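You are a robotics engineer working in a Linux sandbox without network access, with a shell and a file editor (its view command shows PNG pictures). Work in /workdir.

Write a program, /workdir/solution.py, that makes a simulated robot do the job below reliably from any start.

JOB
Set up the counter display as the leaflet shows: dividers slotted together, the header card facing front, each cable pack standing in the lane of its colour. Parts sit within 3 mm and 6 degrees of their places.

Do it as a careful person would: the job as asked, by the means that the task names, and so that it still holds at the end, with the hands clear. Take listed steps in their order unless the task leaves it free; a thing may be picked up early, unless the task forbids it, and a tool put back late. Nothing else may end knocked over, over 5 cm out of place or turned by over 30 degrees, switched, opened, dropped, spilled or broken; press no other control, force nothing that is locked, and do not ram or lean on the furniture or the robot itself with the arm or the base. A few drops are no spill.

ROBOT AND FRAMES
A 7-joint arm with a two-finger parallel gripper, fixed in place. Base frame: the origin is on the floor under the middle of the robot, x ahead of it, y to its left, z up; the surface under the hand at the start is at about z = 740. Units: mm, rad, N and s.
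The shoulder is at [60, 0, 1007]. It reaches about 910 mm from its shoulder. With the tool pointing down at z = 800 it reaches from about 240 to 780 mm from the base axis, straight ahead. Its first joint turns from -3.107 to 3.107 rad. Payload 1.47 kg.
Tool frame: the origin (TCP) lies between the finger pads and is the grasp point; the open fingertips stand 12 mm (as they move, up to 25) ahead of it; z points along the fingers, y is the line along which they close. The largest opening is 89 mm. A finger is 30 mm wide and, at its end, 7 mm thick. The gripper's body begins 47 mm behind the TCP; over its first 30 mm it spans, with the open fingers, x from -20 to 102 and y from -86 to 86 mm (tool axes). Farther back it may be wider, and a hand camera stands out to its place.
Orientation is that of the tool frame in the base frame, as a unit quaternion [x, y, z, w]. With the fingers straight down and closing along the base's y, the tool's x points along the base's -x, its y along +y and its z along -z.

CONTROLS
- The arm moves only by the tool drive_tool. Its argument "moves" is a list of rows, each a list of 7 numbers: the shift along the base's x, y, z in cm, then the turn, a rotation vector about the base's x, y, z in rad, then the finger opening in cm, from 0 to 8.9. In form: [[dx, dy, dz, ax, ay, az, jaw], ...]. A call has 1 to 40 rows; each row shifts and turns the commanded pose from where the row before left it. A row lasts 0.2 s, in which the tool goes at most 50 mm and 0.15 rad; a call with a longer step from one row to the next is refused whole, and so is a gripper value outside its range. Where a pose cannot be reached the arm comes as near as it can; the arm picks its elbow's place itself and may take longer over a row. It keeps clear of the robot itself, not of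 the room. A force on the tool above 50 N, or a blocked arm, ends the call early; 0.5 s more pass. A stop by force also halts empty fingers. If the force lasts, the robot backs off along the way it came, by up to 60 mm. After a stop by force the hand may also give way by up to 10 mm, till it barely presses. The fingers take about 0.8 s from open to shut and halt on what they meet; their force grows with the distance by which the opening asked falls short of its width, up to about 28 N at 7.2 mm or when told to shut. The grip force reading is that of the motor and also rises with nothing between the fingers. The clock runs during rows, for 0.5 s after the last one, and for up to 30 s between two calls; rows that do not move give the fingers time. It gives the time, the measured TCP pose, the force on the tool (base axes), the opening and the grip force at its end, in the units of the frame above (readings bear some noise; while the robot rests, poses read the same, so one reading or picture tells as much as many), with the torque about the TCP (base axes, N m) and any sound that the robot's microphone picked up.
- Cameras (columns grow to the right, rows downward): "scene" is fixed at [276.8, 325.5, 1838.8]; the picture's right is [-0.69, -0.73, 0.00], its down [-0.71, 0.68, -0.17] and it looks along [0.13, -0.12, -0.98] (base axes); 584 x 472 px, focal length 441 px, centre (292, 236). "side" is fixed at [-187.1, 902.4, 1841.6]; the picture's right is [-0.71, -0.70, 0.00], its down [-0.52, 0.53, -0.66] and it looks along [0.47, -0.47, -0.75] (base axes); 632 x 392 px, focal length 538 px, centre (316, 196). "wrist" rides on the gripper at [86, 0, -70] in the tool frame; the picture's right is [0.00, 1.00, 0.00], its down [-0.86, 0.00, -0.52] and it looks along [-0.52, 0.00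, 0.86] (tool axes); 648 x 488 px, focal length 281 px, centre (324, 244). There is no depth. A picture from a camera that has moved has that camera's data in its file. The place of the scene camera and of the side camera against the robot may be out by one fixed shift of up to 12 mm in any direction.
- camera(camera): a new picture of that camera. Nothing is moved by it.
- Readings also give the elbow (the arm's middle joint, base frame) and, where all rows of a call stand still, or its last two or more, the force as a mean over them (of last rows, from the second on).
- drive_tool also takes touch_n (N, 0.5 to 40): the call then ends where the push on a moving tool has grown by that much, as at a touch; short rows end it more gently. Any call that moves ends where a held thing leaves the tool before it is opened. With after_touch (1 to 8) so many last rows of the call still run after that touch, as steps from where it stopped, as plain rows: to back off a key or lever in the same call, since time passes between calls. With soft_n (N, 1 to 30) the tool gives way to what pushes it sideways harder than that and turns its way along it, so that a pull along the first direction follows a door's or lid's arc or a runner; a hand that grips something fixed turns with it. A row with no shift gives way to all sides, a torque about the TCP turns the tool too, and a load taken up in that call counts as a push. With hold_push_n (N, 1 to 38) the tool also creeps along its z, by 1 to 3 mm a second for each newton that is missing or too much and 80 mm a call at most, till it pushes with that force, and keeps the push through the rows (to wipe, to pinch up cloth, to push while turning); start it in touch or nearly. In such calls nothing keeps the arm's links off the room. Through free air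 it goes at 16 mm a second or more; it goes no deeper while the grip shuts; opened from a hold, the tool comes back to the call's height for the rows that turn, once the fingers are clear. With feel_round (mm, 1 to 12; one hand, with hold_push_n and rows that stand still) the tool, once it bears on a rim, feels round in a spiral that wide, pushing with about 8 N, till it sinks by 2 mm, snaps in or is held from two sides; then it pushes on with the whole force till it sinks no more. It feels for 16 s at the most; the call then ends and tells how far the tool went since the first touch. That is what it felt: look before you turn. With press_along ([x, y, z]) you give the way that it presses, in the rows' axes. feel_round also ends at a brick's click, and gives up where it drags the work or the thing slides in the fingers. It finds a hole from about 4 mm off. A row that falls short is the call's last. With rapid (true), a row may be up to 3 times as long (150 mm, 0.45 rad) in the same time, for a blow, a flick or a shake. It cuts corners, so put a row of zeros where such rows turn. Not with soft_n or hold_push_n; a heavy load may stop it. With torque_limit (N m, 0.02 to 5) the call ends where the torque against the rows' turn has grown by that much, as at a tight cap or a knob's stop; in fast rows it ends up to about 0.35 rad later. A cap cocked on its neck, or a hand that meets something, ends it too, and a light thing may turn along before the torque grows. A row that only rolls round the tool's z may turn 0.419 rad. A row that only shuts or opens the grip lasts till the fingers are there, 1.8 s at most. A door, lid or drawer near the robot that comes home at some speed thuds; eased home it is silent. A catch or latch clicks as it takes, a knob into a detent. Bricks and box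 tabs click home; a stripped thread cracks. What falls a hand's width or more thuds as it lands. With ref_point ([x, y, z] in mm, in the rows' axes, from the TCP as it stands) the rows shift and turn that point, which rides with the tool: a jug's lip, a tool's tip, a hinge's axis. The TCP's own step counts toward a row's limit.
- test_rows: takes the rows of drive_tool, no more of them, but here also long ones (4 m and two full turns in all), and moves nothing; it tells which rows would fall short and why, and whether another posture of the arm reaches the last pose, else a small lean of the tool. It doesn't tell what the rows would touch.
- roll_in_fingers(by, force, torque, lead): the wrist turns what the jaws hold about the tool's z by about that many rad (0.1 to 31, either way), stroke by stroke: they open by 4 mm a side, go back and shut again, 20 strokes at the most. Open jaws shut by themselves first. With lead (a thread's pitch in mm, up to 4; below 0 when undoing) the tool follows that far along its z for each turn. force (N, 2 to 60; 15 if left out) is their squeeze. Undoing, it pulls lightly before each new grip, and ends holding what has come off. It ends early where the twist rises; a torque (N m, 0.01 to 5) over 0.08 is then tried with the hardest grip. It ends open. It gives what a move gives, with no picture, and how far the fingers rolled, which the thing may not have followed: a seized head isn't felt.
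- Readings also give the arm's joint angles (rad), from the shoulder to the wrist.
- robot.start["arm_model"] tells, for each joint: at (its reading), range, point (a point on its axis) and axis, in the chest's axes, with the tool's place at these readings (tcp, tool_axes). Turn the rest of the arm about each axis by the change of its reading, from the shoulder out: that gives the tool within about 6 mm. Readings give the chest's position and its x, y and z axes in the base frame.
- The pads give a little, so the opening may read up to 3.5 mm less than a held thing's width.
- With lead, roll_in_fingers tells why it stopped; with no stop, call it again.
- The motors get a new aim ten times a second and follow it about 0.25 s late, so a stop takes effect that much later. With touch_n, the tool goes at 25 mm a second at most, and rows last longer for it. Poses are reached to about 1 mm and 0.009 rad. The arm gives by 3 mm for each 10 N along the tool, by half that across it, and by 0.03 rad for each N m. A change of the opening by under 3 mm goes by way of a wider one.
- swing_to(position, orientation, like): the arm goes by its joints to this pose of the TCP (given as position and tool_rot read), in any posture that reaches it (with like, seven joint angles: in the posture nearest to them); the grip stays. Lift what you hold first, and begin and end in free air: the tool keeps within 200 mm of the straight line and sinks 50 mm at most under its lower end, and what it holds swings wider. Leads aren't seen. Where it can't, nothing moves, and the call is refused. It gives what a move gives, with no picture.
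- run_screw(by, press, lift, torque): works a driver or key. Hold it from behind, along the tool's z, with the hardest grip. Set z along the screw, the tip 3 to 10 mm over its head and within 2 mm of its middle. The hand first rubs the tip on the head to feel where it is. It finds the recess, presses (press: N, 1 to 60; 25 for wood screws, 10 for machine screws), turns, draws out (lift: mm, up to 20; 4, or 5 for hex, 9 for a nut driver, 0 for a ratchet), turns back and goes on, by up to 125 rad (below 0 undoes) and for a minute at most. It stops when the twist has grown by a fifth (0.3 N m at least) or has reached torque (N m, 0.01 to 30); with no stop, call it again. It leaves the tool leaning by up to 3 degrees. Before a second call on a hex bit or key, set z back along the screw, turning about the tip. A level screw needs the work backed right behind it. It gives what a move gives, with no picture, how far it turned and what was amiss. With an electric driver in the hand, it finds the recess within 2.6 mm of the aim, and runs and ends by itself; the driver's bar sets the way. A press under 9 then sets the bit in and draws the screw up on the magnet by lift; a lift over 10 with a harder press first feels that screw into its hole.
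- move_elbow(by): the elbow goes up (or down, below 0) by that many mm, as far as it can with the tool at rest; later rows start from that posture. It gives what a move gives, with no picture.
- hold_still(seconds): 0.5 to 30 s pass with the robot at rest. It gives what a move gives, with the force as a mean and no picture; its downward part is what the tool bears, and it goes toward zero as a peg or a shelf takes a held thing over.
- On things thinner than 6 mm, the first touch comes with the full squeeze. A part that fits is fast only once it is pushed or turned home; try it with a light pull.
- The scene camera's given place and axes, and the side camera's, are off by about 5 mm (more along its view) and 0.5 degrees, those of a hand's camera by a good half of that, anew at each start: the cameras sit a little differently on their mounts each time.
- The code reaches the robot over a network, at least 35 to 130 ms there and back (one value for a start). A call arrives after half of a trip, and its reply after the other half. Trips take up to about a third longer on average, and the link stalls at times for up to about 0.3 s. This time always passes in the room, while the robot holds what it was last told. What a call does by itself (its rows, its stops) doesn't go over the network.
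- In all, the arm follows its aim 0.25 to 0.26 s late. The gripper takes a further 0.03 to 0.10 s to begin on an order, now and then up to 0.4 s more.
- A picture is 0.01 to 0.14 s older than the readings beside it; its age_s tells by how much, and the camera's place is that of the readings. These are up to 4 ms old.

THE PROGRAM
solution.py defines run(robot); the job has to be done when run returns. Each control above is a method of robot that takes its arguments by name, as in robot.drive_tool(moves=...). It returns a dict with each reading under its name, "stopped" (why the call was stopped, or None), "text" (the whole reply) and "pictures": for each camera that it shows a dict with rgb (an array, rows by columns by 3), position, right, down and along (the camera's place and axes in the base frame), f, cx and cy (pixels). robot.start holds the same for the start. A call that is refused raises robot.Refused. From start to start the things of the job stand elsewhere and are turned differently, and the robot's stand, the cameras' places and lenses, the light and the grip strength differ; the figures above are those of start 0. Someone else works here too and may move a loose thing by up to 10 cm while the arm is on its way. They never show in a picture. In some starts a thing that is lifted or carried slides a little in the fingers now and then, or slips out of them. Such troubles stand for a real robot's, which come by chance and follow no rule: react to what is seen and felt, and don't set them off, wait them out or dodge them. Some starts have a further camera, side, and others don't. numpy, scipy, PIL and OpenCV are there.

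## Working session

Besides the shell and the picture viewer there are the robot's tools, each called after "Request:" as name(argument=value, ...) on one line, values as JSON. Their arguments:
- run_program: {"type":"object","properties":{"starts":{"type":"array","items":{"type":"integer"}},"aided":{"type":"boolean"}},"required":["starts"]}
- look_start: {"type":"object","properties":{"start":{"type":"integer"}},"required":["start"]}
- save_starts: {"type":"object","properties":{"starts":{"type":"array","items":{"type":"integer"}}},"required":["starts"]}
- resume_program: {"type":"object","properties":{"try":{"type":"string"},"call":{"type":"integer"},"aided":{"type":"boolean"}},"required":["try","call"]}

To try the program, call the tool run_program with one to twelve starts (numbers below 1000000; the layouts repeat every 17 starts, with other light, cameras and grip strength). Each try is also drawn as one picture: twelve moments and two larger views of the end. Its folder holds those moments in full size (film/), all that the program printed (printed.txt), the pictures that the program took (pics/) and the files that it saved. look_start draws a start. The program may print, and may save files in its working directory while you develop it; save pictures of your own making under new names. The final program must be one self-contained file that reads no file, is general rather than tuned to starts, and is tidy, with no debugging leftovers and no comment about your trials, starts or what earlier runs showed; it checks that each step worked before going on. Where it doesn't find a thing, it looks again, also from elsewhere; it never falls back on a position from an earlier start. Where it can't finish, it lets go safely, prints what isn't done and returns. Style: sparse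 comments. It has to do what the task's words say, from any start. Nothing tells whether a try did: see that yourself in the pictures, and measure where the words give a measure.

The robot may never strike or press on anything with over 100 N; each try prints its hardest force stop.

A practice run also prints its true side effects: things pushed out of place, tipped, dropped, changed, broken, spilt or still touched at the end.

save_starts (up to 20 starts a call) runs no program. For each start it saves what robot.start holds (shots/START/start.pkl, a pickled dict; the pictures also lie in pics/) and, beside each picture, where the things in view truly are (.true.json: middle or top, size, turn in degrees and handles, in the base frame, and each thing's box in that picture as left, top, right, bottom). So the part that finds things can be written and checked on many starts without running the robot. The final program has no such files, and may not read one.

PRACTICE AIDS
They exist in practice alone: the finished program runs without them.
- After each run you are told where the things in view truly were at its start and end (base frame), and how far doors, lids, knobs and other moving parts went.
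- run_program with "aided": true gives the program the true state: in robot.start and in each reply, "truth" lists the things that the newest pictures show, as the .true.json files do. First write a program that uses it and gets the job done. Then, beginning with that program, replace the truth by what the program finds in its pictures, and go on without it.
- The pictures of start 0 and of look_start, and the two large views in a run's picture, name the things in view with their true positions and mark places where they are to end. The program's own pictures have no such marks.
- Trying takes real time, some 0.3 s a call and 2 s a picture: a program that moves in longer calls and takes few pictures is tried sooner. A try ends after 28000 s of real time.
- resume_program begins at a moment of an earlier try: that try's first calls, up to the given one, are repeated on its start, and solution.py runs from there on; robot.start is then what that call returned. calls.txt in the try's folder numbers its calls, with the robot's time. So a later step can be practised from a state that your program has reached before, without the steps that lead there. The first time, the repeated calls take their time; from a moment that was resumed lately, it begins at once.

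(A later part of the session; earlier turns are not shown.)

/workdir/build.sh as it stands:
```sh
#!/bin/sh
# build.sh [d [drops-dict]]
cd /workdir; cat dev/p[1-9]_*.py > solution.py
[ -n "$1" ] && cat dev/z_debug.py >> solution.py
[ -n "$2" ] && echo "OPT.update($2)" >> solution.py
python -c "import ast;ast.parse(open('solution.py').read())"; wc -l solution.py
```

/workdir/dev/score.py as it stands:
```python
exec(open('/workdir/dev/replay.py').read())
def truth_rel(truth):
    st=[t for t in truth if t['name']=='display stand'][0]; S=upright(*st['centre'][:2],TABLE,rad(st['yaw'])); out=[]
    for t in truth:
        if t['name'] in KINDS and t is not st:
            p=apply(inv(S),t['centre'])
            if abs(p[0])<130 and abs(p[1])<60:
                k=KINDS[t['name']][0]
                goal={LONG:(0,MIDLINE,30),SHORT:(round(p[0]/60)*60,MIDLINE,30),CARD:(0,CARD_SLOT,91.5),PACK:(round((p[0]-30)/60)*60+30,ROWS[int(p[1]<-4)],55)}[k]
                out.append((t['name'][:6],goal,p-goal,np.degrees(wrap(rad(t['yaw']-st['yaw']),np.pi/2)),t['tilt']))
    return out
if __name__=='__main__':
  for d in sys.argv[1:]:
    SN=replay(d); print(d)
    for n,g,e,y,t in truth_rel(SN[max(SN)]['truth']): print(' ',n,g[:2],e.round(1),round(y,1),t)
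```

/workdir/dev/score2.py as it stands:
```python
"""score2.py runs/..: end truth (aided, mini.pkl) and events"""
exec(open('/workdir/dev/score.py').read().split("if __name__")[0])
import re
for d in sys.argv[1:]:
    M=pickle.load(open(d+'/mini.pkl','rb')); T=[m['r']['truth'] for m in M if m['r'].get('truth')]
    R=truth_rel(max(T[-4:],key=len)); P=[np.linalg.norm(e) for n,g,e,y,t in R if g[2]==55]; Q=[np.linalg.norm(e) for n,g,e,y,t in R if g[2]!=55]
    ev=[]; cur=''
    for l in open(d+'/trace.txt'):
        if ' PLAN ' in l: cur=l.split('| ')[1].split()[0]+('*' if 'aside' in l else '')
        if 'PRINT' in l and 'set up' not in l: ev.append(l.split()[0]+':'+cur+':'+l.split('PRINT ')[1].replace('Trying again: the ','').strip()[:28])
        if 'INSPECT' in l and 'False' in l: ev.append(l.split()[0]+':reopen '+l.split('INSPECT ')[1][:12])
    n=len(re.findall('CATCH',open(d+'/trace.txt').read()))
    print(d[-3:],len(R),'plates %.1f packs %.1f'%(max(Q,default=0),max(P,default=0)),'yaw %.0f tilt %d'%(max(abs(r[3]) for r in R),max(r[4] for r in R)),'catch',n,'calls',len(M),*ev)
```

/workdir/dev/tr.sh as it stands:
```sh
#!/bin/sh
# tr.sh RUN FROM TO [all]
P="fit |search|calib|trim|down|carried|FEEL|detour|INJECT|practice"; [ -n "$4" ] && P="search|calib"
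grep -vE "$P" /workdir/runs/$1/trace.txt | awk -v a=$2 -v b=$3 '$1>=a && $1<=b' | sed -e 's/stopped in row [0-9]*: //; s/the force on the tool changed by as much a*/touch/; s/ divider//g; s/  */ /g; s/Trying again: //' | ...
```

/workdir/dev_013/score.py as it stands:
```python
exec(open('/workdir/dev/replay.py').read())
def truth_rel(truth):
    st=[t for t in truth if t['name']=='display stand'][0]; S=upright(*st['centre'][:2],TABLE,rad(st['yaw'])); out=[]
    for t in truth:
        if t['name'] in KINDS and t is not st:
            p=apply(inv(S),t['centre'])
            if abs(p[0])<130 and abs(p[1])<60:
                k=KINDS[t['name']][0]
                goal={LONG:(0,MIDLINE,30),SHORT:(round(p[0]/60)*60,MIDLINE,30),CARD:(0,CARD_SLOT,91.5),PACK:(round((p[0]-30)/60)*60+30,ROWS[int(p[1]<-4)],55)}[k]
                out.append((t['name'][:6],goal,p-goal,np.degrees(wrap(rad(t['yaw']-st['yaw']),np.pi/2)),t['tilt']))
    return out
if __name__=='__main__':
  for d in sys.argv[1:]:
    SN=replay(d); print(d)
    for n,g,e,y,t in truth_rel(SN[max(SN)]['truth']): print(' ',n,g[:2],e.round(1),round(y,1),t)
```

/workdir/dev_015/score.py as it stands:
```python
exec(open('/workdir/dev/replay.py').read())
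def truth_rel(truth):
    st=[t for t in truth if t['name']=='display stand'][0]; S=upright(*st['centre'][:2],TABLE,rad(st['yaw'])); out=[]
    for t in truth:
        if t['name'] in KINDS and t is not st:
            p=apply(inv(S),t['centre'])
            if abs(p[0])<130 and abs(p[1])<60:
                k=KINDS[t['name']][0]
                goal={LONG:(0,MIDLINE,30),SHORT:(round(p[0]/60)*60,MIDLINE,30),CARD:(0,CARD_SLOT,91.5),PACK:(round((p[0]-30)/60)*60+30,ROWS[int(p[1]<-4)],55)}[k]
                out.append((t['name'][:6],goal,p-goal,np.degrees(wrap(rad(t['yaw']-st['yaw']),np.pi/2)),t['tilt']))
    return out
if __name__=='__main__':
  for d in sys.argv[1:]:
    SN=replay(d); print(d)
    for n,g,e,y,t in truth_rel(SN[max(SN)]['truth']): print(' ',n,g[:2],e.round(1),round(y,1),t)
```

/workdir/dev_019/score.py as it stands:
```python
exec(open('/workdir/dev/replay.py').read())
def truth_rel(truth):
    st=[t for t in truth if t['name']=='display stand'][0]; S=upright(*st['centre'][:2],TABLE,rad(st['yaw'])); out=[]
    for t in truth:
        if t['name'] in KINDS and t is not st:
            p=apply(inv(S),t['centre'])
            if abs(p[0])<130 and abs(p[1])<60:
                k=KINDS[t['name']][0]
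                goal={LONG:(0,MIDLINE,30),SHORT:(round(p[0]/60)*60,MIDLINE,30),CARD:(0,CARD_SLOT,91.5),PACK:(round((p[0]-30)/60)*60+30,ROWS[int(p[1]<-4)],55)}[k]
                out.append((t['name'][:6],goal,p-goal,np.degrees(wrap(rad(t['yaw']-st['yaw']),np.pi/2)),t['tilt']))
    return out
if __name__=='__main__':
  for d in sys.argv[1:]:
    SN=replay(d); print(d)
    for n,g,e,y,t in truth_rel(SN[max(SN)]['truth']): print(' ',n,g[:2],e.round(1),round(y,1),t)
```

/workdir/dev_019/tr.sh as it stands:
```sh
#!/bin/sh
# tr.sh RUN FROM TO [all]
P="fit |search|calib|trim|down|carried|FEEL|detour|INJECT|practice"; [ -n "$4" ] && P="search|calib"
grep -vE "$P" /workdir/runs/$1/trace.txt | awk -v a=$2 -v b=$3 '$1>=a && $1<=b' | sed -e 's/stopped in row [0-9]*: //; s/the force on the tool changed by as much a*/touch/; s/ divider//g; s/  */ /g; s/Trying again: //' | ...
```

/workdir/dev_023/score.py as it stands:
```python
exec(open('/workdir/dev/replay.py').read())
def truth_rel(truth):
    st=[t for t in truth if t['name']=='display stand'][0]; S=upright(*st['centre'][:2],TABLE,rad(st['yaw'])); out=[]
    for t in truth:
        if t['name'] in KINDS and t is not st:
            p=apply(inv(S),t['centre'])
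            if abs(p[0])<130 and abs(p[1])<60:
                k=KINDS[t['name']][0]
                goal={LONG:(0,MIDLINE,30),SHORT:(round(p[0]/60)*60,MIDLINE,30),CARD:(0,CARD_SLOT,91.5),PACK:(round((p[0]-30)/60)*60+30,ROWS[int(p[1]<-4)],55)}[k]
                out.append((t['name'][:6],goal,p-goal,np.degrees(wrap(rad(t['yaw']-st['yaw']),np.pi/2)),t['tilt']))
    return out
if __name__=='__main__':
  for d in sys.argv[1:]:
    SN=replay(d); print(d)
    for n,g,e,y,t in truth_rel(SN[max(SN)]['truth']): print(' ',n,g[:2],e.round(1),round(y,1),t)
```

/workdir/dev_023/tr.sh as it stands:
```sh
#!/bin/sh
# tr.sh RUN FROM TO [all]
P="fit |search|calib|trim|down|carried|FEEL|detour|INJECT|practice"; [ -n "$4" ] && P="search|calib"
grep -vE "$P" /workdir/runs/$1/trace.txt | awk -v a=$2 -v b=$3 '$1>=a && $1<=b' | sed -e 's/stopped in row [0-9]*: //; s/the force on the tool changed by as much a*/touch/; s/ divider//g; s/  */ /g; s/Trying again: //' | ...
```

```bash
cd /workdir && rm -f runs/025_start184/rec.pkl; ./build.sh d "drops={'header card':1},steps=[0,2,3,4],most=1,cap=1100,late=24,wall=1500"
```

```text
1817 solution.py
```

Request:
run_program(starts=[217,218,219,220,221,222,223,224,225,226,227,228], aided=true)

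```text
start 217: the program ran to its end; ended at 1414 s after 609 calls; force stops 0; side effects: none; picture: runs/028_start217/film.png
truly, at the start (base frame, mm): display stand middle [432.0, 202.0, 769.0], turned 68.0 degrees; long divider middle [510.0, 480.0, 770.0], turned -90.0 degrees; short divider middle [460.0, 540.0, 770.0], turned -90.0 degrees; short divider middle [460.0, 420.0, 770.0], turned -90.0 degrees; short divider middle [560.0, 480.0, 770.0], turned -90.0 degrees; header card middle [579.0, -100.0, 831.0], turned -90.0 degrees; red cable pack middle [433.0, -97.0, 791.0], turned -110.0 degrees; red cable pack middle [344.0, -124.0, 791.0], turned -97.0 degrees; yellow cable pack middle [385.0, 1.0, 791.0], turned -89.0 degrees; yellow cable pack middle [504.0, -265.0, 791.0], turned -59.0 degrees; blue cable pack middle [327.0, -224.0, 791.0], turned -50.0 degrees; blue cable pack middle [445.0, 10.0, 791.0], turned 21.0 degrees; orange cable pack middle [518.0, -126.0, 791.0], turned -95.0 degrees; orange cable pack middle [290.0, -53.0, 791.0], turned -75.0 degrees
truly, at the end (base frame, mm): display stand middle [433.0, 203.0, 769.0], turned 68.0 degrees; long divider middle [436.0, 202.0, 770.0], turned -112.0 degrees; short divider middle [460.0, 540.0, 770.0], turned -90.0 degrees; short divider middle [460.0, 420.0, 770.0], turned -90.0 degrees; short divider middle [560.0, 480.0, 770.0], turned -90.0 degrees; header card middle [335.0, -435.0, 741.0], turned -35.0 degrees; red cable pack middle [433.0, -97.0, 791.0], turned -110.0 degrees; red cable pack middle [344.0, -124.0, 791.0], turned -97.0 degrees; yellow cable pack middle [385.0, 1.0, 791.0], turned -89.0 degrees; yellow cable pack middle [504.0, -265.0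, 791.0], turned -59.0 degrees; blue cable pack middle [327.0, -224.0, 791.0], turned -50.0 degrees; blue cable pack middle [444.0, 10.0, 791.0], turned 21.0 degrees; orange cable pack middle [518.0, -126.0, 791.0], turned -95.0 degrees; orange cable pack middle [290.0, -53.0, 791.0], turned -75.0 degrees
Trying again: the part slipped out.
Trying again: there is no way to bring the header card.
Trying again: there is no way to bring the header card.
Trying again: there is no way to bring the header card.
Trying again: there is no way to bring the header card.
Trying again: there is no way to bring the header card.
Trying again: there is no way to bring the header card.
Trying again: there is no way to bring the header card.
Trying again: there is no way to bring the header card.
Trying again: there is no way to bring the header card.
Trying again: there is no way to bring the header card.
Trying again: there is no way to bring the header card.
Trying again: there is no way to bring the header card.
CUT OFF

start 218: the program ran to its end; ended at 1377 s after 664 calls; force stops 0; side effects: none; picture: runs/028_start218/film.png
truly, at the start (base frame, mm): display stand middle [485.0, 250.0, 769.0], turned -86.0 degrees; long divider middle [510.0, 530.0, 770.0], turned -90.0 degrees; short divider middle [460.0, 590.0, 770.0], turned -90.0 degrees; short divider middle [460.0, 470.0, 770.0], turned -90.0 degrees; short divider middle [560.0, 530.0, 770.0], turned -90.0 degrees; header card middle [579.0, -50.0, 831.0], turned -90.0 degrees; red cable pack middle [527.0, 15.0, 791.0], turned -101.0 degrees; red cable pack middle [380.0, -75.0, 791.0], turned -75.0 degrees; yellow cable pack middle [335.0, 42.0, 791.0], turned -121.0 degrees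; yellow cable pack middle [404.0, -187.0, 791.0], turned -58.0 degrees; blue cable pack middle [293.0, -158.0, 791.0], turned -56.0 degrees; blue cable pack middle [443.0, 67.0, 791.0], turned -161.0 degrees; orange cable pack middle [451.0, -95.0, 791.0], turned -93.0 degrees; orange cable pack middle [316.0, -30.0, 791.0], turned -87.0 degrees
truly, at the end (base frame, mm): display stand middle [483.0, 251.0, 769.0], turned -86.0 degrees; long divider middle [479.0, 251.0, 770.0], turned -86.0 degrees; short divider middle [460.0, 590.0, 770.0], turned -90.0 degrees; short divider middle [460.0, 470.0, 770.0], turned -90.0 degrees; short divider middle [560.0, 530.0, 770.0], turned -90.0 degrees; header card middle [738.0, -2.0, 741.0], turned -73.0 degrees; red cable pack middle [529.0, 7.0, 770.0], turned -91.0 degrees; red cable pack middle [380.0, -75.0, 791.0], turned -75.0 degrees; yellow cable pack middle [335.0, 42.0, 791.0], turned -121.0 degrees; yellow cable pack middle [404.0, -187.0, 791.0], turned -58.0 degrees; blue cable pack middle [293.0, -158.0, 791.0], turned -56.0 degrees; blue cable pack middle [446.0, -3.0, 755.0], turned -175.0 degrees; orange cable pack middle [451.0, -95.0, 791.0], turned -93.0 degrees; orange cable pack middle [316.0, -30.0, 791.0], turned -87.0 degrees
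Trying again: the part slipped out.
Trying again: the hand met something near the header card.
Trying again: the red cable pack was not found again.
Trying again: the red cable pack was not found again.
CUT OFF

start 219: the program ran to its end; ended at 1370 s after 690 calls; force stops 0; side effects: none; picture: runs/028_start219/film.png
truly, at the start (base frame, mm): display stand middle [275.0, 475.0, 769.0], turned -75.0 degrees; long divider middle [127.0, 735.0, 770.0], turned -45.0 degrees; short divider middle [49.0, 742.0, 770.0], turned -45.0 degrees; short divider middle [134.0, 658.0, 770.0], turned -45.0 degrees; short divider middle [163.0, 771.0, 770.0], turned -45.0 degrees; header card middle [586.0, 374.0, 831.0], turned -45.0 degrees; red cable pack middle [467.0, 267.0, 791.0], turned -36.0 degrees; red cable pack middle [430.0, 159.0, 791.0], turned -36.0 degrees; yellow cable pack middle [371.0, 299.0, 791.0], turned -39.0 degrees; yellow cable pack middle [554.0, 242.0, 791.0], turned -102.0 degrees; blue cable pack middle [533.0, 85.0, 791.0], turned -62.0 degrees; blue cable pack middle [400.0, 354.0, 791.0], turned -44.0 degrees; orange cable pack middle [507.0, 358.0, 791.0], turned 140.0 degrees; orange cable pack middle [359.0, 190.0, 791.0], turned -49.0 degrees
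truly, at the end (base frame, mm): display stand middle [278.0, 472.0, 769.0], turned -75.0 degrees; long divider middle [274.0, 471.0, 770.0], turned -75.0 degrees; short divider middle [49.0, 742.0, 770.0], turned -45.0 degrees; short divider middle [134.0, 658.0, 770.0], turned -45.0 degrees; short divider middle [163.0, 771.0, 770.0], turned -45.0 degrees; header card middle [320.0, 484.0, 831.0], turned -75.0 degrees; red cable pack middle [270.0, 564.0, 795.0], turned -74.0 degrees; red cable pack middle [230.0, 552.0, 795.0], turned 105.0 degrees; yellow cable pack middle [245.0, 495.0, 795.0], turned -74.0 degrees; yellow cable pack middle [288.0, 505.0, 795.0], turned -75.0 degrees; blue cable pack middle [303.0, 448.0, 795.0], turned -75.0 degrees; blue cable pack middle [261.0, 437.0, 795.0], turned 105.0 degrees; orange cable pack middle [276.0, 378.0, 795.0], turned 105.0 degrees; orange cable pack middle [318.0, 391.0, 795.0], turned -74.0 degrees; leaflet middle [432.0, 793.0, 873.0], turned -52.0 degrees
Trying again: the part slipped out.
Trying again: the header card is not where it was.
Trying again: the red cable pack is not where it was.
The display is set up.

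start 220: the program ran to its end; ended at 1320 s after 619 calls; force stops 0; side effects: none; picture: runs/028_start220/film.png
truly, at the start (base frame, mm): display stand middle [321.0, 513.0, 769.0], turned -56.0 degrees; long divider middle [127.0, 735.0, 770.0], turned -45.0 degrees; short divider middle [50.0, 742.0, 770.0], turned -45.0 degrees; short divider middle [134.0, 658.0, 770.0], turned -45.0 degrees; short divider middle [163.0, 771.0, 770.0], turned -45.0 degrees; header card middle [586.0, 374.0, 831.0], turned -45.0 degrees; red cable pack middle [541.0, 316.0, 791.0], turned -43.0 degrees; red cable pack middle [406.0, 254.0, 791.0], turned 162.0 degrees; yellow cable pack middle [279.0, 288.0, 791.0], turned -58.0 degrees; yellow cable pack middle [573.0, 176.0, 791.0], turned -49.0 degrees; blue cable pack middle [520.0, 108.0, 791.0], turned -34.0 degrees; blue cable pack middle [425.0, 359.0, 791.0], turned -158.0 degrees; orange cable pack middle [608.0, 264.0, 791.0], turned 89.0 degrees; orange cable pack middle [334.0, 212.0, 791.0], turned -51.0 degrees
truly, at the end (base frame, mm): display stand middle [321.0, 513.0, 769.0], turned -56.0 degrees; long divider middle [318.0, 511.0, 770.0], turned -56.0 degrees; short divider middle [50.0, 742.0, 770.0], turned -45.0 degrees; short divider middle [134.0, 658.0, 770.0], turned -45.0 degrees; short divider middle [163.0, 771.0, 770.0], turned -45.0 degrees; header card middle [668.0, 483.0, 741.0], turned -45.0 degrees; red cable pack middle [541.0, 316.0, 791.0], turned -43.0 degrees; red cable pack middle [406.0, 254.0, 791.0], turned 162.0 degrees; yellow cable pack middle [279.0, 288.0, 791.0], turned -58.0 degrees; yellow cable pack middle [573.0, 176.0, 791.0],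 turned -49.0 degrees; blue cable pack middle [520.0, 108.0, 791.0], turned -34.0 degrees; blue cable pack middle [425.0, 359.0, 791.0], turned -158.0 degrees; orange cable pack middle [608.0, 264.0, 791.0], turned 89.0 degrees; orange cable pack middle [334.0, 212.0, 791.0], turned -51.0 degrees
Trying again: the part slipped out.
Trying again: there is no way to bring the header card.
Trying again: there is no way to bring the header card.
Trying again: there is no way to bring the header card.
Trying again: there is no way to bring the header card.
Trying again: there is no way to bring the header card.
Trying again: there is no way to bring the header card.
Trying again: there is no way to bring the header card.
Trying again: there is no way to bring the header card.
Trying again: there is no way to bring the header card.
Trying again: there is no way to bring the header card.
Trying again: there is no way to bring the header card.
Trying again: there is no way to bring the header card.
Trying again: there is no way to bring the header card.
Stopped: a step would not work.
Not done: header card; red pack, back row; yellow pack, back row; blue pack, back row; orange pack, back row; red pack, front row; yellow pack, front row; blue pack, front row; orange pack, front row.

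start 221: the program ran to its end; ended at 886 s after 483 calls; force stops 0; side effects: none; picture: runs/028_start221/film.png
truly, at the start (base frame, mm): display stand middle [491.0, 270.0, 769.0], turned -85.0 degrees; long divider middle [510.0, 580.0, 770.0], turned -90.0 degrees; short divider middle [460.0, 640.0, 770.0], turned -90.0 degrees; short divider middle [460.0, 520.0, 770.0], turned -90.0 degrees; short divider middle [560.0, 580.0, 770.0], turned -90.0 degrees; header card middle [579.0, 0.0, 831.0], turned -90.0 degrees; red cable pack middle [317.0, 21.0, 791.0], turned -164.0 degrees; red cable pack middle [353.0, -83.0, 791.0], turned -96.0 degrees; yellow cable pack middle [404.0, 91.0, 791.0], turned -85.0 degrees; yellow cable pack middle [511.0, -161.0, 791.0], turned -63.0 degrees; blue cable pack middle [429.0, -54.0, 791.0], turned -71.0 degrees; blue cable pack middle [330.0, 174.0, 791.0], turned -80.0 degrees; orange cable pack middle [511.0, 29.0, 791.0], turned -105.0 degrees; orange cable pack middle [283.0, 93.0, 791.0], turned -98.0 degrees
truly, at the end (base frame, mm): display stand middle [491.0, 273.0, 769.0], turned -84.0 degrees; long divider middle [487.0, 272.0, 770.0], turned -84.0 degrees; short divider middle [460.0, 640.0, 770.0], turned -90.0 degrees; short divider middle [460.0, 520.0, 770.0], turned -90.0 degrees; short divider middle [560.0, 580.0, 770.0], turned -90.0 degrees; header card middle [536.0, 277.0, 831.0], turned -84.0 degrees; red cable pack middle [458.0, 360.0, 795.0], turned 93.0 degrees; red cable pack middle [499.0, 364.0, 795.0], turned 96.0 degrees; yellow cable pack middle [461.0, 300.0, 795.0], turned -83.0 degrees; yellow cable pack middle [507.0, 304.0, 795.0], turned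 -84.0 degrees; blue cable pack middle [512.0, 245.0, 795.0], turned -84.0 degrees; blue cable pack middle [468.0, 241.0, 795.0], turned 96.0 degrees; orange cable pack middle [518.0, 184.0, 795.0], turned -84.0 degrees; orange cable pack middle [477.0, 180.0, 795.0], turned 96.0 degrees
Trying again: the part slipped out.
The display is set up.

start 222: the program ran to its end; ended at 792 s after 425 calls; force stops 0; side effects: none; picture: runs/028_start222/film.png
truly, at the start (base frame, mm): display stand middle [416.0, 181.0, 769.0], turned -112.0 degrees; long divider middle [510.0, 480.0, 770.0], turned -90.0 degrees; short divider middle [460.0, 540.0, 770.0], turned -90.0 degrees; short divider middle [460.0, 420.0, 770.0], turned -90.0 degrees; short divider middle [560.0, 480.0, 770.0], turned -90.0 degrees; header card middle [579.0, -100.0, 831.0], turned -90.0 degrees; red cable pack middle [499.0, -78.0, 791.0], turned -85.0 degrees; red cable pack middle [345.0, -191.0, 791.0], turned -87.0 degrees; yellow cable pack middle [384.0, -15.0, 791.0], turned -63.0 degrees; yellow cable pack middle [397.0, -254.0, 791.0], turned -93.0 degrees; blue cable pack middle [290.0, -105.0, 791.0], turned -98.0 degrees; blue cable pack middle [481.0, -2.0, 791.0], turned -75.0 degrees; orange cable pack middle [505.0, -146.0, 791.0], turned -130.0 degrees; orange cable pack middle [292.0, -34.0, 791.0], turned -95.0 degrees
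truly, at the end (base frame, mm): display stand middle [418.0, 182.0, 769.0], turned -112.0 degrees; long divider middle [414.0, 183.0, 770.0], turned -112.0 degrees; short divider middle [460.0, 540.0, 770.0], turned -90.0 degrees; short divider middle [460.0, 420.0, 770.0], turned -90.0 degrees; short divider middle [560.0, 480.0, 770.0], turned -90.0 degrees; header card middle [459.0, 166.0, 831.0], turned -112.0 degrees; red cable pack middle [428.0, 275.0, 795.0], turned -112.0 degrees; red cable pack middle [469.0, 259.0, 795.0], turned -112.0 degrees; yellow cable pack middle [405.0, 218.0, 795.0], turned -112.0 degrees; yellow cable pack middle [445.0, 203.0, 795.0], turned -112.0 degrees; blue cable pack middle [382.0, 164.0, 795.0], turned 68.0 degrees; blue cable pack middle [423.0, 146.0, 795.0], turned -113.0 degrees; orange cable pack middle [401.0, 91.0, 795.0], turned -112.0 degrees; orange cable pack middle [360.0, 108.0, 795.0], turned 69.0 degrees
Trying again: the part slipped out.
The display is set up.

start 223: the program ran to its end; ended at 902 s after 517 calls; force stops 0; side effects: none; picture: runs/028_start223/film.png
truly, at the start (base frame, mm): display stand middle [444.0, 258.0, 769.0], turned -97.0 degrees; long divider middle [510.0, 530.0, 770.0], turned -90.0 degrees; short divider middle [460.0, 590.0, 770.0], turned -90.0 degrees; short divider middle [460.0, 470.0, 770.0], turned -90.0 degrees; short divider middle [560.0, 530.0, 770.0], turned -90.0 degrees; header card middle [579.0, -50.0, 831.0], turned -90.0 degrees; red cable pack middle [447.0, -12.0, 791.0], turned -97.0 degrees; red cable pack middle [364.0, -17.0, 791.0], turned -44.0 degrees; yellow cable pack middle [406.0, 59.0, 791.0], turned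 -79.0 degrees; yellow cable pack middle [467.0, -122.0, 791.0], turned -75.0 degrees; blue cable pack middle [307.0, -187.0, 791.0], turned -51.0 degrees; blue cable pack middle [483.0, 88.0, 791.0], turned -86.0 degrees; orange cable pack middle [505.0, -30.0, 791.0], turned -89.0 degrees; orange cable pack middle [294.0, -32.0, 791.0], turned -72.0 degrees
truly, at the end (base frame, mm): display stand middle [445.0, 259.0, 769.0], turned -97.0 degrees; long divider middle [440.0, 259.0, 770.0], turned -97.0 degrees; short divider middle [460.0, 590.0, 770.0], turned -90.0 degrees; short divider middle [460.0, 470.0, 770.0], turned -90.0 degrees; short divider middle [560.0, 530.0, 770.0], turned -90.0 degrees; header card middle [489.0, 253.0, 831.0], turned -97.0 degrees; red cable pack middle [428.0, 350.0, 795.0], turned 82.0 degrees; red cable pack middle [473.0, 346.0, 795.0], turned 83.0 degrees; yellow cable pack middle [423.0, 292.0, 795.0], turned 82.0 degrees; yellow cable pack middle [465.0, 288.0, 795.0], turned -97.0 degrees; blue cable pack middle [458.0, 227.0, 795.0], turned -97.0 degrees; blue cable pack middle [417.0, 233.0, 795.0], turned 83.0 degrees; orange cable pack middle [451.0, 168.0, 795.0], turned 82.0 degrees; orange cable pack middle [408.0, 172.0, 795.0], turned 83.0 degrees
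Trying again: the part slipped out.
The display is set up.

start 224: the program ran to its end; ended at 846 s after 467 calls; force stops 0; side effects: none; picture: runs/028_start224/film.png
truly, at the start (base frame, mm): display stand middle [220.0, 467.0, 769.0], turned -47.0 degrees; long divider middle [57.0, 735.0, 770.0], turned -45.0 degrees; short divider middle [-21.0, 742.0, 770.0], turned -45.0 degrees; short divider middle [64.0, 658.0, 770.0], turned -45.0 degrees; short divider middle [92.0, 771.0, 770.0], turned -45.0 degrees; header card middle [515.0, 374.0, 831.0], turned -45.0 degrees; red cable pack middle [389.0, 274.0, 791.0], turned -42.0 degrees; red cable pack middle [317.0, 184.0, 791.0], turned -54.0 degrees; yellow cable pack middle [224.0, 290.0, 791.0], turned -50.0 degrees; yellow cable pack middle [458.0, 121.0, 791.0], turned -47.0 degrees; blue cable pack middle [399.0, 67.0, 791.0], turned -27.0 degrees; blue cable pack middle [396.0, 401.0, 791.0], turned -56.0 degrees; orange cable pack middle [467.0, 255.0, 791.0], turned -58.0 degrees; orange cable pack middle [343.0, 235.0, 791.0], turned -56.0 degrees
truly, at the end (base frame, mm): display stand middle [221.0, 468.0, 769.0], turned -47.0 degrees; long divider middle [218.0, 466.0, 770.0], turned -47.0 degrees; short divider middle [-21.0, 742.0, 770.0], turned -45.0 degrees; short divider middle [64.0, 658.0, 770.0], turned -45.0 degrees; short divider middle [92.0, 771.0, 770.0], turned -45.0 degrees; header card middle [253.0, 498.0, 831.0], turned -47.0 degrees; red cable pack middle [139.0, 517.0, 795.0], turned 133.0 degrees; red cable pack middle [174.0, 545.0, 795.0], turned 133.0 degrees; yellow cable pack middle [181.0, 473.0, 795.0], turned -47.0 degrees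; yellow cable pack middle [213.0, 502.0, 795.0], turned -49.0 degrees; blue cable pack middle [254.0, 458.0, 795.0], turned -47.0 degrees; blue cable pack middle [223.0, 429.0, 795.0], turned 133.0 degrees; orange cable pack middle [296.0, 413.0, 795.0], turned 134.0 degrees; orange cable pack middle [263.0, 385.0, 795.0], turned 133.0 degrees
Trying again: the header card is not where it was.
Trying again: the part slipped out.
The display is set up.

start 225: the program ran to its end; ended at 776 s after 441 calls; force stops 0; side effects: none; picture: runs/028_start225/film.png
truly, at the start (base frame, mm): display stand middle [308.0, 522.0, 769.0], turned -151.0 degrees; long divider middle [127.0, 735.0, 770.0], turned -45.0 degrees; short divider middle [50.0, 742.0, 770.0], turned -45.0 degrees; short divider middle [134.0, 658.0, 770.0], turned -45.0 degrees; short divider middle [163.0, 771.0, 770.0], turned -45.0 degrees; header card middle [586.0, 374.0, 831.0], turned -45.0 degrees; red cable pack middle [425.0, 342.0, 791.0], turned 52.0 degrees; red cable pack middle [431.0, 168.0, 791.0], turned -47.0 degrees; yellow cable pack middle [369.0, 294.0, 791.0], turned -4.0 degrees; yellow cable pack middle [581.0, 162.0, 791.0], turned -12.0 degrees; blue cable pack middle [489.0, 80.0, 791.0], turned 103.0 degrees; blue cable pack middle [454.0, 432.0, 791.0], turned 170.0 degrees; orange cable pack middle [550.0, 287.0, 791.0], turned -57.0 degrees; orange cable pack middle [301.0, 231.0, 791.0], turned -41.0 degrees
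truly, at the end (base frame, mm): display stand middle [309.0, 521.0, 769.0], turned -151.0 degrees; long divider middle [307.0, 524.0, 770.0], turned -151.0 degrees; short divider middle [50.0, 742.0, 770.0], turned -45.0 degrees; short divider middle [134.0, 658.0, 770.0], turned -45.0 degrees; short divider middle [163.0, 771.0, 770.0], turned -45.0 degrees; header card middle [330.0, 483.0, 831.0], turned -151.0 degrees; red cable pack middle [396.0, 550.0, 795.0], turned 29.0 degrees; red cable pack middle [375.0, 588.0, 795.0], turned 28.0 degrees; yellow cable pack middle [323.0, 559.0, 795.0], turned -151.0 degrees; yellow cable pack middle [344.0, 520.0, 795.0], turned -152.0 degrees; blue cable pack middle [270.0, 529.0, 795.0], turned -152.0 degrees; blue cable pack middle [291.0, 491.0, 795.0], turned 29.0 degrees; orange cable pack middle [239.0, 464.0, 795.0], turned 29.0 degrees; orange cable pack middle [218.0, 502.0, 795.0], turned 28.0 degrees; leaflet middle [490.0, 823.0, 873.0], turned -54.0 degrees
Trying again: the part slipped out.
The display is set up.

start 226: the program ran to its end; ended at 1067 s after 587 calls; force stops 0; side effects: none; picture: runs/028_start226/film.png
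truly, at the start (base frame, mm): display stand middle [343.0, 486.0, 769.0], turned 58.0 degrees; long divider middle [127.0, 735.0, 770.0], turned -45.0 degrees; short divider middle [50.0, 742.0, 770.0], turned -45.0 degrees; short divider middle [134.0, 658.0, 770.0], turned -45.0 degrees; short divider middle [163.0, 771.0, 770.0], turned -45.0 degrees; header card middle [586.0, 374.0, 831.0], turned -45.0 degrees; red cable pack middle [471.0, 298.0, 791.0], turned -25.0 degrees; red cable pack middle [389.0, 196.0, 791.0], turned -29.0 degrees; yellow cable pack middle [370.0, 310.0, 791.0], turned -71.0 degrees; yellow cable pack middle [611.0, 204.0, 791.0], turned -61.0 degrees; blue cable pack middle [548.0, 142.0, 791.0], turned 153.0 degrees; blue cable pack middle [431.0, 401.0, 791.0], turned -66.0 degrees; orange cable pack middle [561.0, 286.0, 791.0], turned -19.0 degrees; orange cable pack middle [262.0, 281.0, 791.0], turned -46.0 degrees
truly, at the end (base frame, mm): display stand middle [342.0, 487.0, 769.0], turned 59.0 degrees; long divider middle [346.0, 484.0, 770.0], turned -121.0 degrees; short divider middle [50.0, 742.0, 770.0], turned -45.0 degrees; short divider middle [134.0, 658.0, 770.0], turned -45.0 degrees; short divider middle [163.0, 771.0, 770.0], turned -45.0 degrees; header card middle [305.0, 510.0, 831.0], turned 59.0 degrees; red cable pack middle [318.0, 396.0, 795.0], turned 58.0 degrees; red cable pack middle [279.0, 419.0, 795.0], turned 59.0 degrees; yellow cable pack middle [310.0, 471.0, 795.0], turned 58.0 degrees; yellow cable pack middle [348.0, 447.0, 795.0], turned -122.0 degrees; blue cable pack middle [343.0, 521.0, 795.0], turned -121.0 degrees; blue cable pack middle [378.0, 500.0, 795.0], turned -121.0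 degrees; orange cable pack middle [373.0, 573.0, 795.0], turned 58.0 degrees; orange cable pack middle [412.0, 550.0, 795.0], turned 59.0 degrees
Trying again: the part slipped out.
Trying again: the blue cable pack is not where it was.
The display is set up.

start 227: the program ran to its end; ended at 927 s after 502 calls; force stops 0; side effects: none; picture: runs/028_start227/film.png
truly, at the start (base frame, mm): display stand middle [314.0, 501.0, 769.0], turned -27.0 degrees; long divider middle [163.0, 771.0, 770.0], turned -45.0 degrees; short divider middle [85.0, 778.0, 770.0], turned -45.0 degrees; short divider middle [170.0, 693.0, 770.0], turned -45.0 degrees; short divider middle [198.0, 806.0, 770.0], turned -45.0 degrees; header card middle [622.0, 409.0, 831.0], turned -45.0 degrees; red cable pack middle [431.0, 346.0, 791.0], turned -55.0 degrees; red cable pack middle [510.0, 278.0, 791.0], turned -29.0 degrees; yellow cable pack middle [293.0, 339.0, 791.0], turned -39.0 degrees; yellow cable pack middle [583.0, 239.0, 791.0], turned -38.0 degrees; blue cable pack middle [575.0, 148.0, 791.0], turned -133.0 degrees; blue cable pack middle [525.0, 415.0, 791.0], turned -72.0 degrees; orange cable pack middle [595.0, 308.0, 791.0], turned -40.0 degrees; orange cable pack middle [422.0, 251.0, 791.0], turned -26.0 degrees
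truly, at the end (base frame, mm): display stand middle [315.0, 502.0, 769.0], turned -27.0 degrees; long divider middle [313.0, 498.0, 770.0], turned -27.0 degrees; short divider middle [85.0, 778.0, 770.0], turned -45.0 degrees; short divider middle [170.0, 693.0, 770.0], turned -45.0 degrees; short divider middle [198.0, 806.0, 770.0], turned -45.0 degrees; header card middle [335.0, 541.0, 831.0], turned -27.0 degrees; red cable pack middle [224.0, 519.0, 795.0], turned 153.0 degrees; red cable pack middle [241.0, 559.0, 795.0], turned -27.0 degrees; yellow cable pack middle [275.0, 492.0, 795.0], turned 153.0 degrees; yellow cable pack middle [298.0, 532.0, 795.0], turned -28.0 degrees; blue cable pack middle [350.0, 503.0, 795.0], turned -27.0 degrees; blue cable pack middle [329.0, 464.0, 795.0], turned -27.0 degrees; orange cable pack middle [382.0, 437.0, 795.0], turned -26.0 degrees; orange cable pack middle [403.0, 475.0, 795.0], turned -27.0 degrees
Trying again: the part slipped out.
The display is set up.

start 228: the program ran to its end; ended at 1090 s after 600 calls; force stops 0; side effects: none; picture: runs/028_start228/film.png
truly, at the start (base frame, mm): display stand middle [452.0, 158.0, 769.0], turned -65.0 degrees; long divider middle [510.0, 430.0, 770.0], turned -90.0 degrees; short divider middle [460.0, 490.0, 770.0], turned -90.0 degrees; short divider middle [460.0, 370.0, 770.0], turned -90.0 degrees; short divider middle [560.0, 430.0, 770.0], turned -90.0 degrees; header card middle [579.0, -150.0, 831.0], turned -90.0 degrees; red cable pack middle [520.0, -164.0, 791.0], turned -105.0 degrees; red cable pack middle [318.0, -162.0, 791.0], turned -97.0 degrees; yellow cable pack middle [379.0, -75.0, 791.0], turned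 -11.0 degrees; yellow cable pack middle [530.0, -304.0, 791.0], turned -76.0 degrees; blue cable pack middle [304.0, -289.0, 791.0], turned 36.0 degrees; blue cable pack middle [516.0, -67.0, 791.0], turned -80.0 degrees; orange cable pack middle [430.0, -197.0, 791.0], turned -39.0 degrees; orange cable pack middle [289.0, -80.0, 791.0], turned -85.0 degrees; leaflet middle [799.0, 280.0, 873.0], turned -76.0 degrees
truly, at the end (base frame, mm): display stand middle [453.0, 158.0, 769.0], turned -64.0 degrees; long divider middle [449.0, 156.0, 770.0], turned 116.0 degrees; short divider middle [460.0, 490.0, 770.0], turned -90.0 degrees; short divider middle [460.0, 370.0, 770.0], turned -90.0 degrees; short divider middle [560.0, 430.0, 770.0], turned -90.0 degrees; header card middle [493.0, 176.0, 831.0], turned -64.0 degrees; red cable pack middle [390.0, 228.0, 795.0], turned 115.0 degrees; red cable pack middle [430.0, 248.0, 795.0], turned 115.0 degrees; yellow cable pack middle [456.0, 191.0, 795.0], turned 116.0 degrees; yellow cable pack middle [417.0, 175.0, 795.0], turned -62.0 degrees; blue cable pack middle [441.0, 120.0, 795.0], turned 115.0 degrees; blue cable pack middle [481.0, 138.0, 795.0], turned -65.0 degrees; orange cable pack middle [508.0, 83.0, 795.0], turned -65.0 degrees; orange cable pack middle [468.0, 65.0, 795.0], turned 116.0 degrees; leaflet middle [799.0, 280.0, 873.0], turned -76.0 degrees
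Trying again: the part slipped out.
Trying again: the header card is not where it was.
Trying again: the part slipped out.
The display is set up.
```

```bash
cd /workdir && python dev/score2.py runs/028_* | cut -c1-400
```

```text
217 1 plates 0.9 packs 0.0 yaw 0 tilt 0 catch 0 calls 608 105:header:part slipped out. 429:header*:Trying again: there is no wa 446:header*:Trying again: there is no wa 462:header*:Trying again: there is no wa 478:header*:Trying again: there is no wa 494:header*:Trying again: there is no wa 510:header*:Trying again: there is no wa 526:header*:Trying again: there is no wa 542:header*:Trying again: 
218 1 plates 0.3 packs 0.0 yaw 0 tilt 0 catch 3 calls 662 156:header:part slipped out. 202:header:hand met something near the  350:header*:red cable pack was not found 490:header*:red cable pack was not found 663:header*:CUT OFF
219 10 plates 1.1 packs 2.1 yaw 1 tilt 0 catch 2 calls 689 127:header:part slipped out. 257:header:header card is not where it  378:red:red cable pack is not where 
220 1 plates 0.4 packs 0.0 yaw 0 tilt 0 catch 0 calls 618 104:header:part slipped out. 425:header*:Trying again: there is no wa 441:header*:Trying again: there is no wa 457:header*:Trying again: there is no wa 473:header*:Trying again: there is no wa 489:header*:Trying again: there is no wa 505:header*:Trying again: there is no wa 521:header*:Trying again: there is no wa 537:header*:Trying again: 
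221 10 plates 1.2 packs 2.6 yaw 3 tilt 0 catch 0 calls 482 105:header:part slipped out. 305:reopen yellow pack, 450:reopen orange pack,
222 10 plates 0.8 packs 1.6 yaw 1 tilt 0 catch 0 calls 424 103:header:part slipped out.
223 10 plates 1.1 packs 2.6 yaw 1 tilt 0 catch 1 calls 516 104:header:part slipped out. 478:reopen blue pack, f
224 10 plates 0.7 packs 1.8 yaw 2 tilt 0 catch 1 calls 466 100:header:header card is not where it  142:header:part slipped out.
225 10 plates 1.0 packs 2.4 yaw 1 tilt 0 catch 1 calls 440 127:header:part slipped out.
226 10 plates 1.1 packs 1.9 yaw 1 tilt 0 catch 1 calls 586 109:header:part slipped out. 388:blue:blue cable pack is not where
227 10 plates 0.7 packs 2.2 yaw 1 tilt 0 catch 1 calls 501 111:header:part slipped out. 333:reopen yellow pack,
228 10 plates 1.5 packs 2.1 yaw 2 tilt 0 catch 2 calls 599 107:header:part slipped out. 189:header:header card is not where it  400:orange:part slipped out.
```

```bash
cd /workdir && python dev/packs3.py q runs/028_*; python dev/packs3.py v runs/028_start22[1357] | tail -n +12 | awk '{x=$(NF-3)+$3;y=$(NF-2)+$4; if (x*x+y*y>3.2) print}'; dev/tr.sh 028_start217 95 430 | grep -v stop; echo; dev/tr.sh 028_start218 150 352 | grep -v stop
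```

```text
76
goal vs true place           [-0.07, -0.23, -0.16] [0.37, 0.49, 0.24]
belief at 32                 [0.11, 0.0, -0.02, 24.51] [0.49, 0.53, 0.16, 11.98]
belief at touch              [-0.02, 0.14, -0.03, 0.14] [0.46, 0.49, 0.16, 1.73]
true-belief at 32            [-0.04, -0.11, -0.04, 0.06] [0.39, 0.73, 0.43, 1.67]
true-belief at touch         [-0.03, -0.16, -0.03, -0.09] [0.39, 0.81, 0.43, 1.72]
open                         [0.07, 0.01, -0.03, -0.25, -0.0] [0.52, 0.4, 0.74, 0.46, 0.0]
tool at open                 [0.05, -0.16, -0.0, -0.17] [0.38, 0.45, 0.13, 0.49]
leave                        [0.0, 0.0, 0.0, 0.0, 0.0] [0.0, 0.0, 0.0, 0.0, 0.0]
end vs goal                  [0.02, -0.01, -0.09, 0.0, 0.06] [0.81, 0.9, 0.78, 0.0, 0.15]
end vs place                 [-0.05, -0.24, -0.25] [0.91, 1.05, 0.8]
221 415 -0.1  0.6 |  0.0 -0.1 -0.1 |  0.1  1.7  0.2  1.0 |  0.1  1.7 -2.8  0.0 |  0.1  1.7 -2.8 |
221 472 -0.0 -0.1 |  0.2  0.5  0.2 |  1.0  2.5  0.2  1.0 |  1.0  2.5  0.2  0.0 |  1.0  2.5  0.2 |
223 355  0.1 -0.4 | -0.8 -0.3 -0.0 | -1.3 -1.2 -0.1  0.0 | -1.3 -1.2 -0.1  0.0 | -1.3 -1.2 -0.1 |
223 390  0.1 -0.5 |  0.2 -0.6 -0.3 |  0.5 -0.5 -0.1  0.0 |  1.6 -1.4 -1.1  0.0 |  1.6 -1.4 -1.1 |
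223 468  0.4  0.6 |  1.0 -0.9 -0.1 |  1.1 -0.9 -0.1  0.0 |  2.1 -0.8 -0.1  0.0 |  2.1 -0.8 -0.1 |
225 291 -0.1 -1.0 | -0.4 -0.8  0.1 | -1.1 -1.1  0.2  1.0 | -1.1 -1.1  0.2  0.0 | -1.1 -1.1  0.2 |
225 381  0.1 -1.1 | -0.4 -0.2 -0.0 | -0.4 -0.9 -0.5  0.0 | -1.3 -0.4 -0.5  0.0 | -1.3 -0.4 -0.5 |
227 229 -0.6  0.3 | -0.8  0.1  0.0 | -0.8  0.1  0.2  1.0 | -1.7 -0.4  0.2  0.0 | -1.7 -0.4  0.2 |
227 294 -0.1 -0.6 |  0.1  1.1  0.3 |  0.9  2.4  0.3  2.0 |  0.4  3.3 -2.7  0.0 |  0.4  3.3 -2.7 |
227 427 -0.3 -1.3 | -0.2  0.5  0.1 | -0.1  1.1  0.3  0.0 | -0.5 -0.3  1.3  0.0 | -0.5 -0.3  1.3 |
101 held 3.40 [ 0.3 0.1 -0.1 0.1 0.1 0.2]
105 PRINT the part slipped out.
107 seated [-47.1 -86. 84.2 4.7 3.7 -79.5] w 0.00
125 LOCATE header card 4 0.71 [574.5 76.8 767.8] up [ 2. 95. 30.] TRUE [ 2.5 -1.8 -0.8] 73
141 LOCATE header card 4 0.75 [575.2 75.5 768.5] up [ 1. 96. 29.] TRUE [ 1.8 -0.5 -1.5] 73
141 REVIEW header card [575.2 75.5 768.5] up [ 1. 96. 29.] TRUE [ 1.8 -0.5 -1.5] 73
141 PLAN aside table | header card [575. 76. 768.] tilts 20 31 w 0 to [801. -7. 742.] [-0. 1. -0.]
149 DRAGGED [225.5 -82.1 -0. ] [793. -4.9 770.6] [-2.4 0.4 6.7]
165 LOCATE header card 4 0.81 [767.6 8.3 743.6] up [ 1. 100. 2.] TRUE [-0.6 -1.3 -2.6] 90
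181 LOCATE header card 4 0.90 [768.8 7.5 741.7] up [ 0. 100. 0.] TRUE [-1.8 -0.5 -0.7] 90
181 REVIEW header card [768.8 7.5 741.7] up [ 0. 100. 0.] TRUE [-1.8 -0.5 -0.7] 90
181 PLAN aside table | header card [769. 7. 742.] tilts 20 20 w 0 to [779. -52. 742.] [0. 1. 0.]
188 DRAGGED [ 10.4 -59.1 -0. ] [773.3 -50.8 770.7] [-0.7 1.7 5.6]
204 REVIEW header card [779.9 -48.5 741.7] up [ 0. 100. 0.] TRUE [-1.9 -0.5 -0.7] 90
204 PLAN aside table | header card [780. -49. 742.] tilts 20 20 w 0 to [ 790. -108. 742.] [0. 1. 0.]
211 DRAGGED [ 10.4 -59.1 -0. ] [ 785.2 -105. 770.7] [-0.7 2.2 4.5]
227 LOCATE header card 4 0.80 [ 815. -180.1 743.4] up [ 1. 100. 2.] TRUE [-0. -1.9 -2.4] 90
243 LOCATE header card 4 0.89 [ 814.5 -181.5 742.2] up [ 0. 100. -0.] TRUE [ 0.5 -0.5 -1.2] 90
243 REVIEW header card [ 814.5 -181.5 742.2] up [ 0. 100. -0.] TRUE [ 0.5 -0.5 -1.2] 90
243 PLAN aside table | header card [ 814. -181. 742.] tilts 20 20 w 0 to [ 754. -285. 742.] [ 0. 1. -0.]
251 DRAGGED [ -60. -103.9 -0. ] [ 748.6 -283.7 770.6] [0.7 1.8 5.4]
267 REVIEW header card [ 757.4 -282.5 741.8] up [ 0. 100. -0.] TRUE [ 0.6 -0.5 -0.8] 90
267 PLAN aside table | header card [ 757. -282. 742.] tilts 20 20 w 0 to [ 697. -386. 742.] [ 0. 1. -0.]
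274 DRAGGED [ -60. -103.9 -0. ] [ 693.6 -379.9 770.6] [1.4 0.3 5.2]
290 REVIEW header card [ 702.2 -383.6 742.2] up [ 0. 100. -0.] TRUE [-0.2 -1.4 -1.2] 90
290 PLAN aside table | header card [ 702. -384. 742.] tilts 20 20 w 0 to [ 656. -422. 742.] [ 0. 1. -0.]
297 DRAGGED [-46. -38.6 -0. ] [ 654.6 -414.1 770.7] [1.5 0.7 6.5]
313 REVIEW header card [ 660.9 -419.2 741.5] up [ 0. 100. -0.] TRUE [ 0.1 -1.8 -0.5] 90
313 PLAN aside table | header card [ 661. -419. 741.] tilts 20 20 w 0 to [ 605. -440. 742.] [ 0. 1. -0.]
320 DRAGGED [-56.4 -20.5 0. ] [ 601.1 -434.2 770.7] [ 2.5 -0.2 4.7]
336 REVIEW header card [ 608. -439.1 741.8] up [ 0. 100. -0.] TRUE [ 0. -1.9 -0.8] 90
336 PLAN aside table | header card [ 608. -439. 742.] tilts 0 0 w 0 to [ 428. -439. 742.] [ 0. 1. -0.]
344 DRAGGED [-180. 0. -0.] [ 430.2 -438.2 767.2] [2.8 1.1 5.3]
360 REVIEW header card [ 432.4 -440.4 741.5] up [ 0. 100. -0.] TRUE [ 0.6 -1.6 -0.5] 90
360 PLAN aside table | header card [ 432. -440. 742.] tilts 0 0 w 0 to [ 312. -440. 742.] [ 0. 1. -0.]
367 DRAGGED [-120. 0. -0.] [ 314.9 -441.9 767.2] [1.8 0.3 5.7]
383 REVIEW header card [ 318.2 -443.6 742.2] up [ 0. 100. -0.] TRUE [-1.2 -0.4 -1.2] 90
383 PLAN aside table | header card [ 318. -444. 742.] tilts 0 0 w 0 to [ 288. -392. 742.] [ 0. 1. -0.]
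390 DRAGGED [-30. 52. -0.] [ 289.2 -394.8 767.1] [ 1.6 -1.9 5.4]
406 REVIEW header card [ 291.1 -395.7 742.4] up [ 0. 100. -0.] TRUE [-1.1 -0.3 -1.4] 90
406 PLAN aside table | header card [ 291. -396. 742.] tilts 0 0 w 0 to [ 337. -434. 742.] [ 0. 1. -0.]
413 DRAGGED [ 46. -38.6 -0. ] [ 336.5 -434.9 767.3] [-2.3 1.9 6. ]
429 REVIEW header card [ 336. -434.3 742.1] up [ 0. 100. -0.] TRUE [-1. -0.7 -1.1] 90
429 PRINT there is no way to bring the header card.

152 held 2.90 [0.5 0.5 0.8 0.2 0.3 0.2]
156 PRINT the part slipped out.
158 seated [86.6 22.8 75.7 0.2 -0.1 -2.1] w 0.00
176 LOCATE header card 4 0.65 [514.8 130.9 825.2] up [21. 97. 10.] TRUE [-1.8 -0.9 0.8] 85
192 LOCATE header card 4 0.71 [514.7 129.4 825.7] up [21. 97. 10.] TRUE [-1.7 0.6 0.3] 85
192 REVIEW header card [514.7 129.4 825.7] up [21. 97. 10.] TRUE [-1.7 0.6 0.3] 85
192 PLAN header card | header card [515. 129. 826.] tilts 88 20 w 3 to [527. 254. 832.] [0. 0. 1.]
196 REFUSED it found no way there; nothing moved
202 PRINT the hand met something near the header card.
219 REVIEW header card [514. 130.3 825.5] up [21. 97. 9.] TRUE [-1. -0.3 0.5] 85
219 PLAN aside table | header card [514. 130. 825.] tilts 0 13 w 0 to [739. 48. 742.] [ 0. 1. -0.]
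226 DRAGGED [225.5 -82.1 -0. ] [739. 49.9 764.4] [-3.3 1.9 6. ]
242 LOCATE red cable pack 4 0.19 [534.5 2.1 756.7] up [ 77. 6. -63.] TRUE [-2.5 4.9 13.3] 71
257 LOCATE red cable pack 11 0.22 [534.3 -0.6 771.1] up [ 95. 5. -32.] TRUE [-2.3 7.6 -1.1] 71
273 LOCATE red cable pack 4 0.30 [531.9 6.9 769.7] up [ 1. -95. 33.] TRUE [0.1 0.1 0.3] 71
289 LOCATE red cable pack 18 0.32 [532.3 6.8 770.8] up [ 1. -94. 33.] TRUE [-0.3 0.2 -0.8] 71
304 LOCATE red cable pack 4 0.33 [532.2 7. 769.8] up [-1. 95. 32.] TRUE [-0.2 0. 0.2] 71
319 LOCATE red cable pack 25 0.40 [532.3 6.8 770.8] up [-0. 94. 33.] TRUE [-0.3 0.2 -0.8] 71
334 LOCATE red cable pack 4 0.33 [532. 6.8 770.1] up [-1. 95. 32.] TRUE [-0. 0.2 -0.1] 71
350 PRINT the red cable pack was not found again.
```

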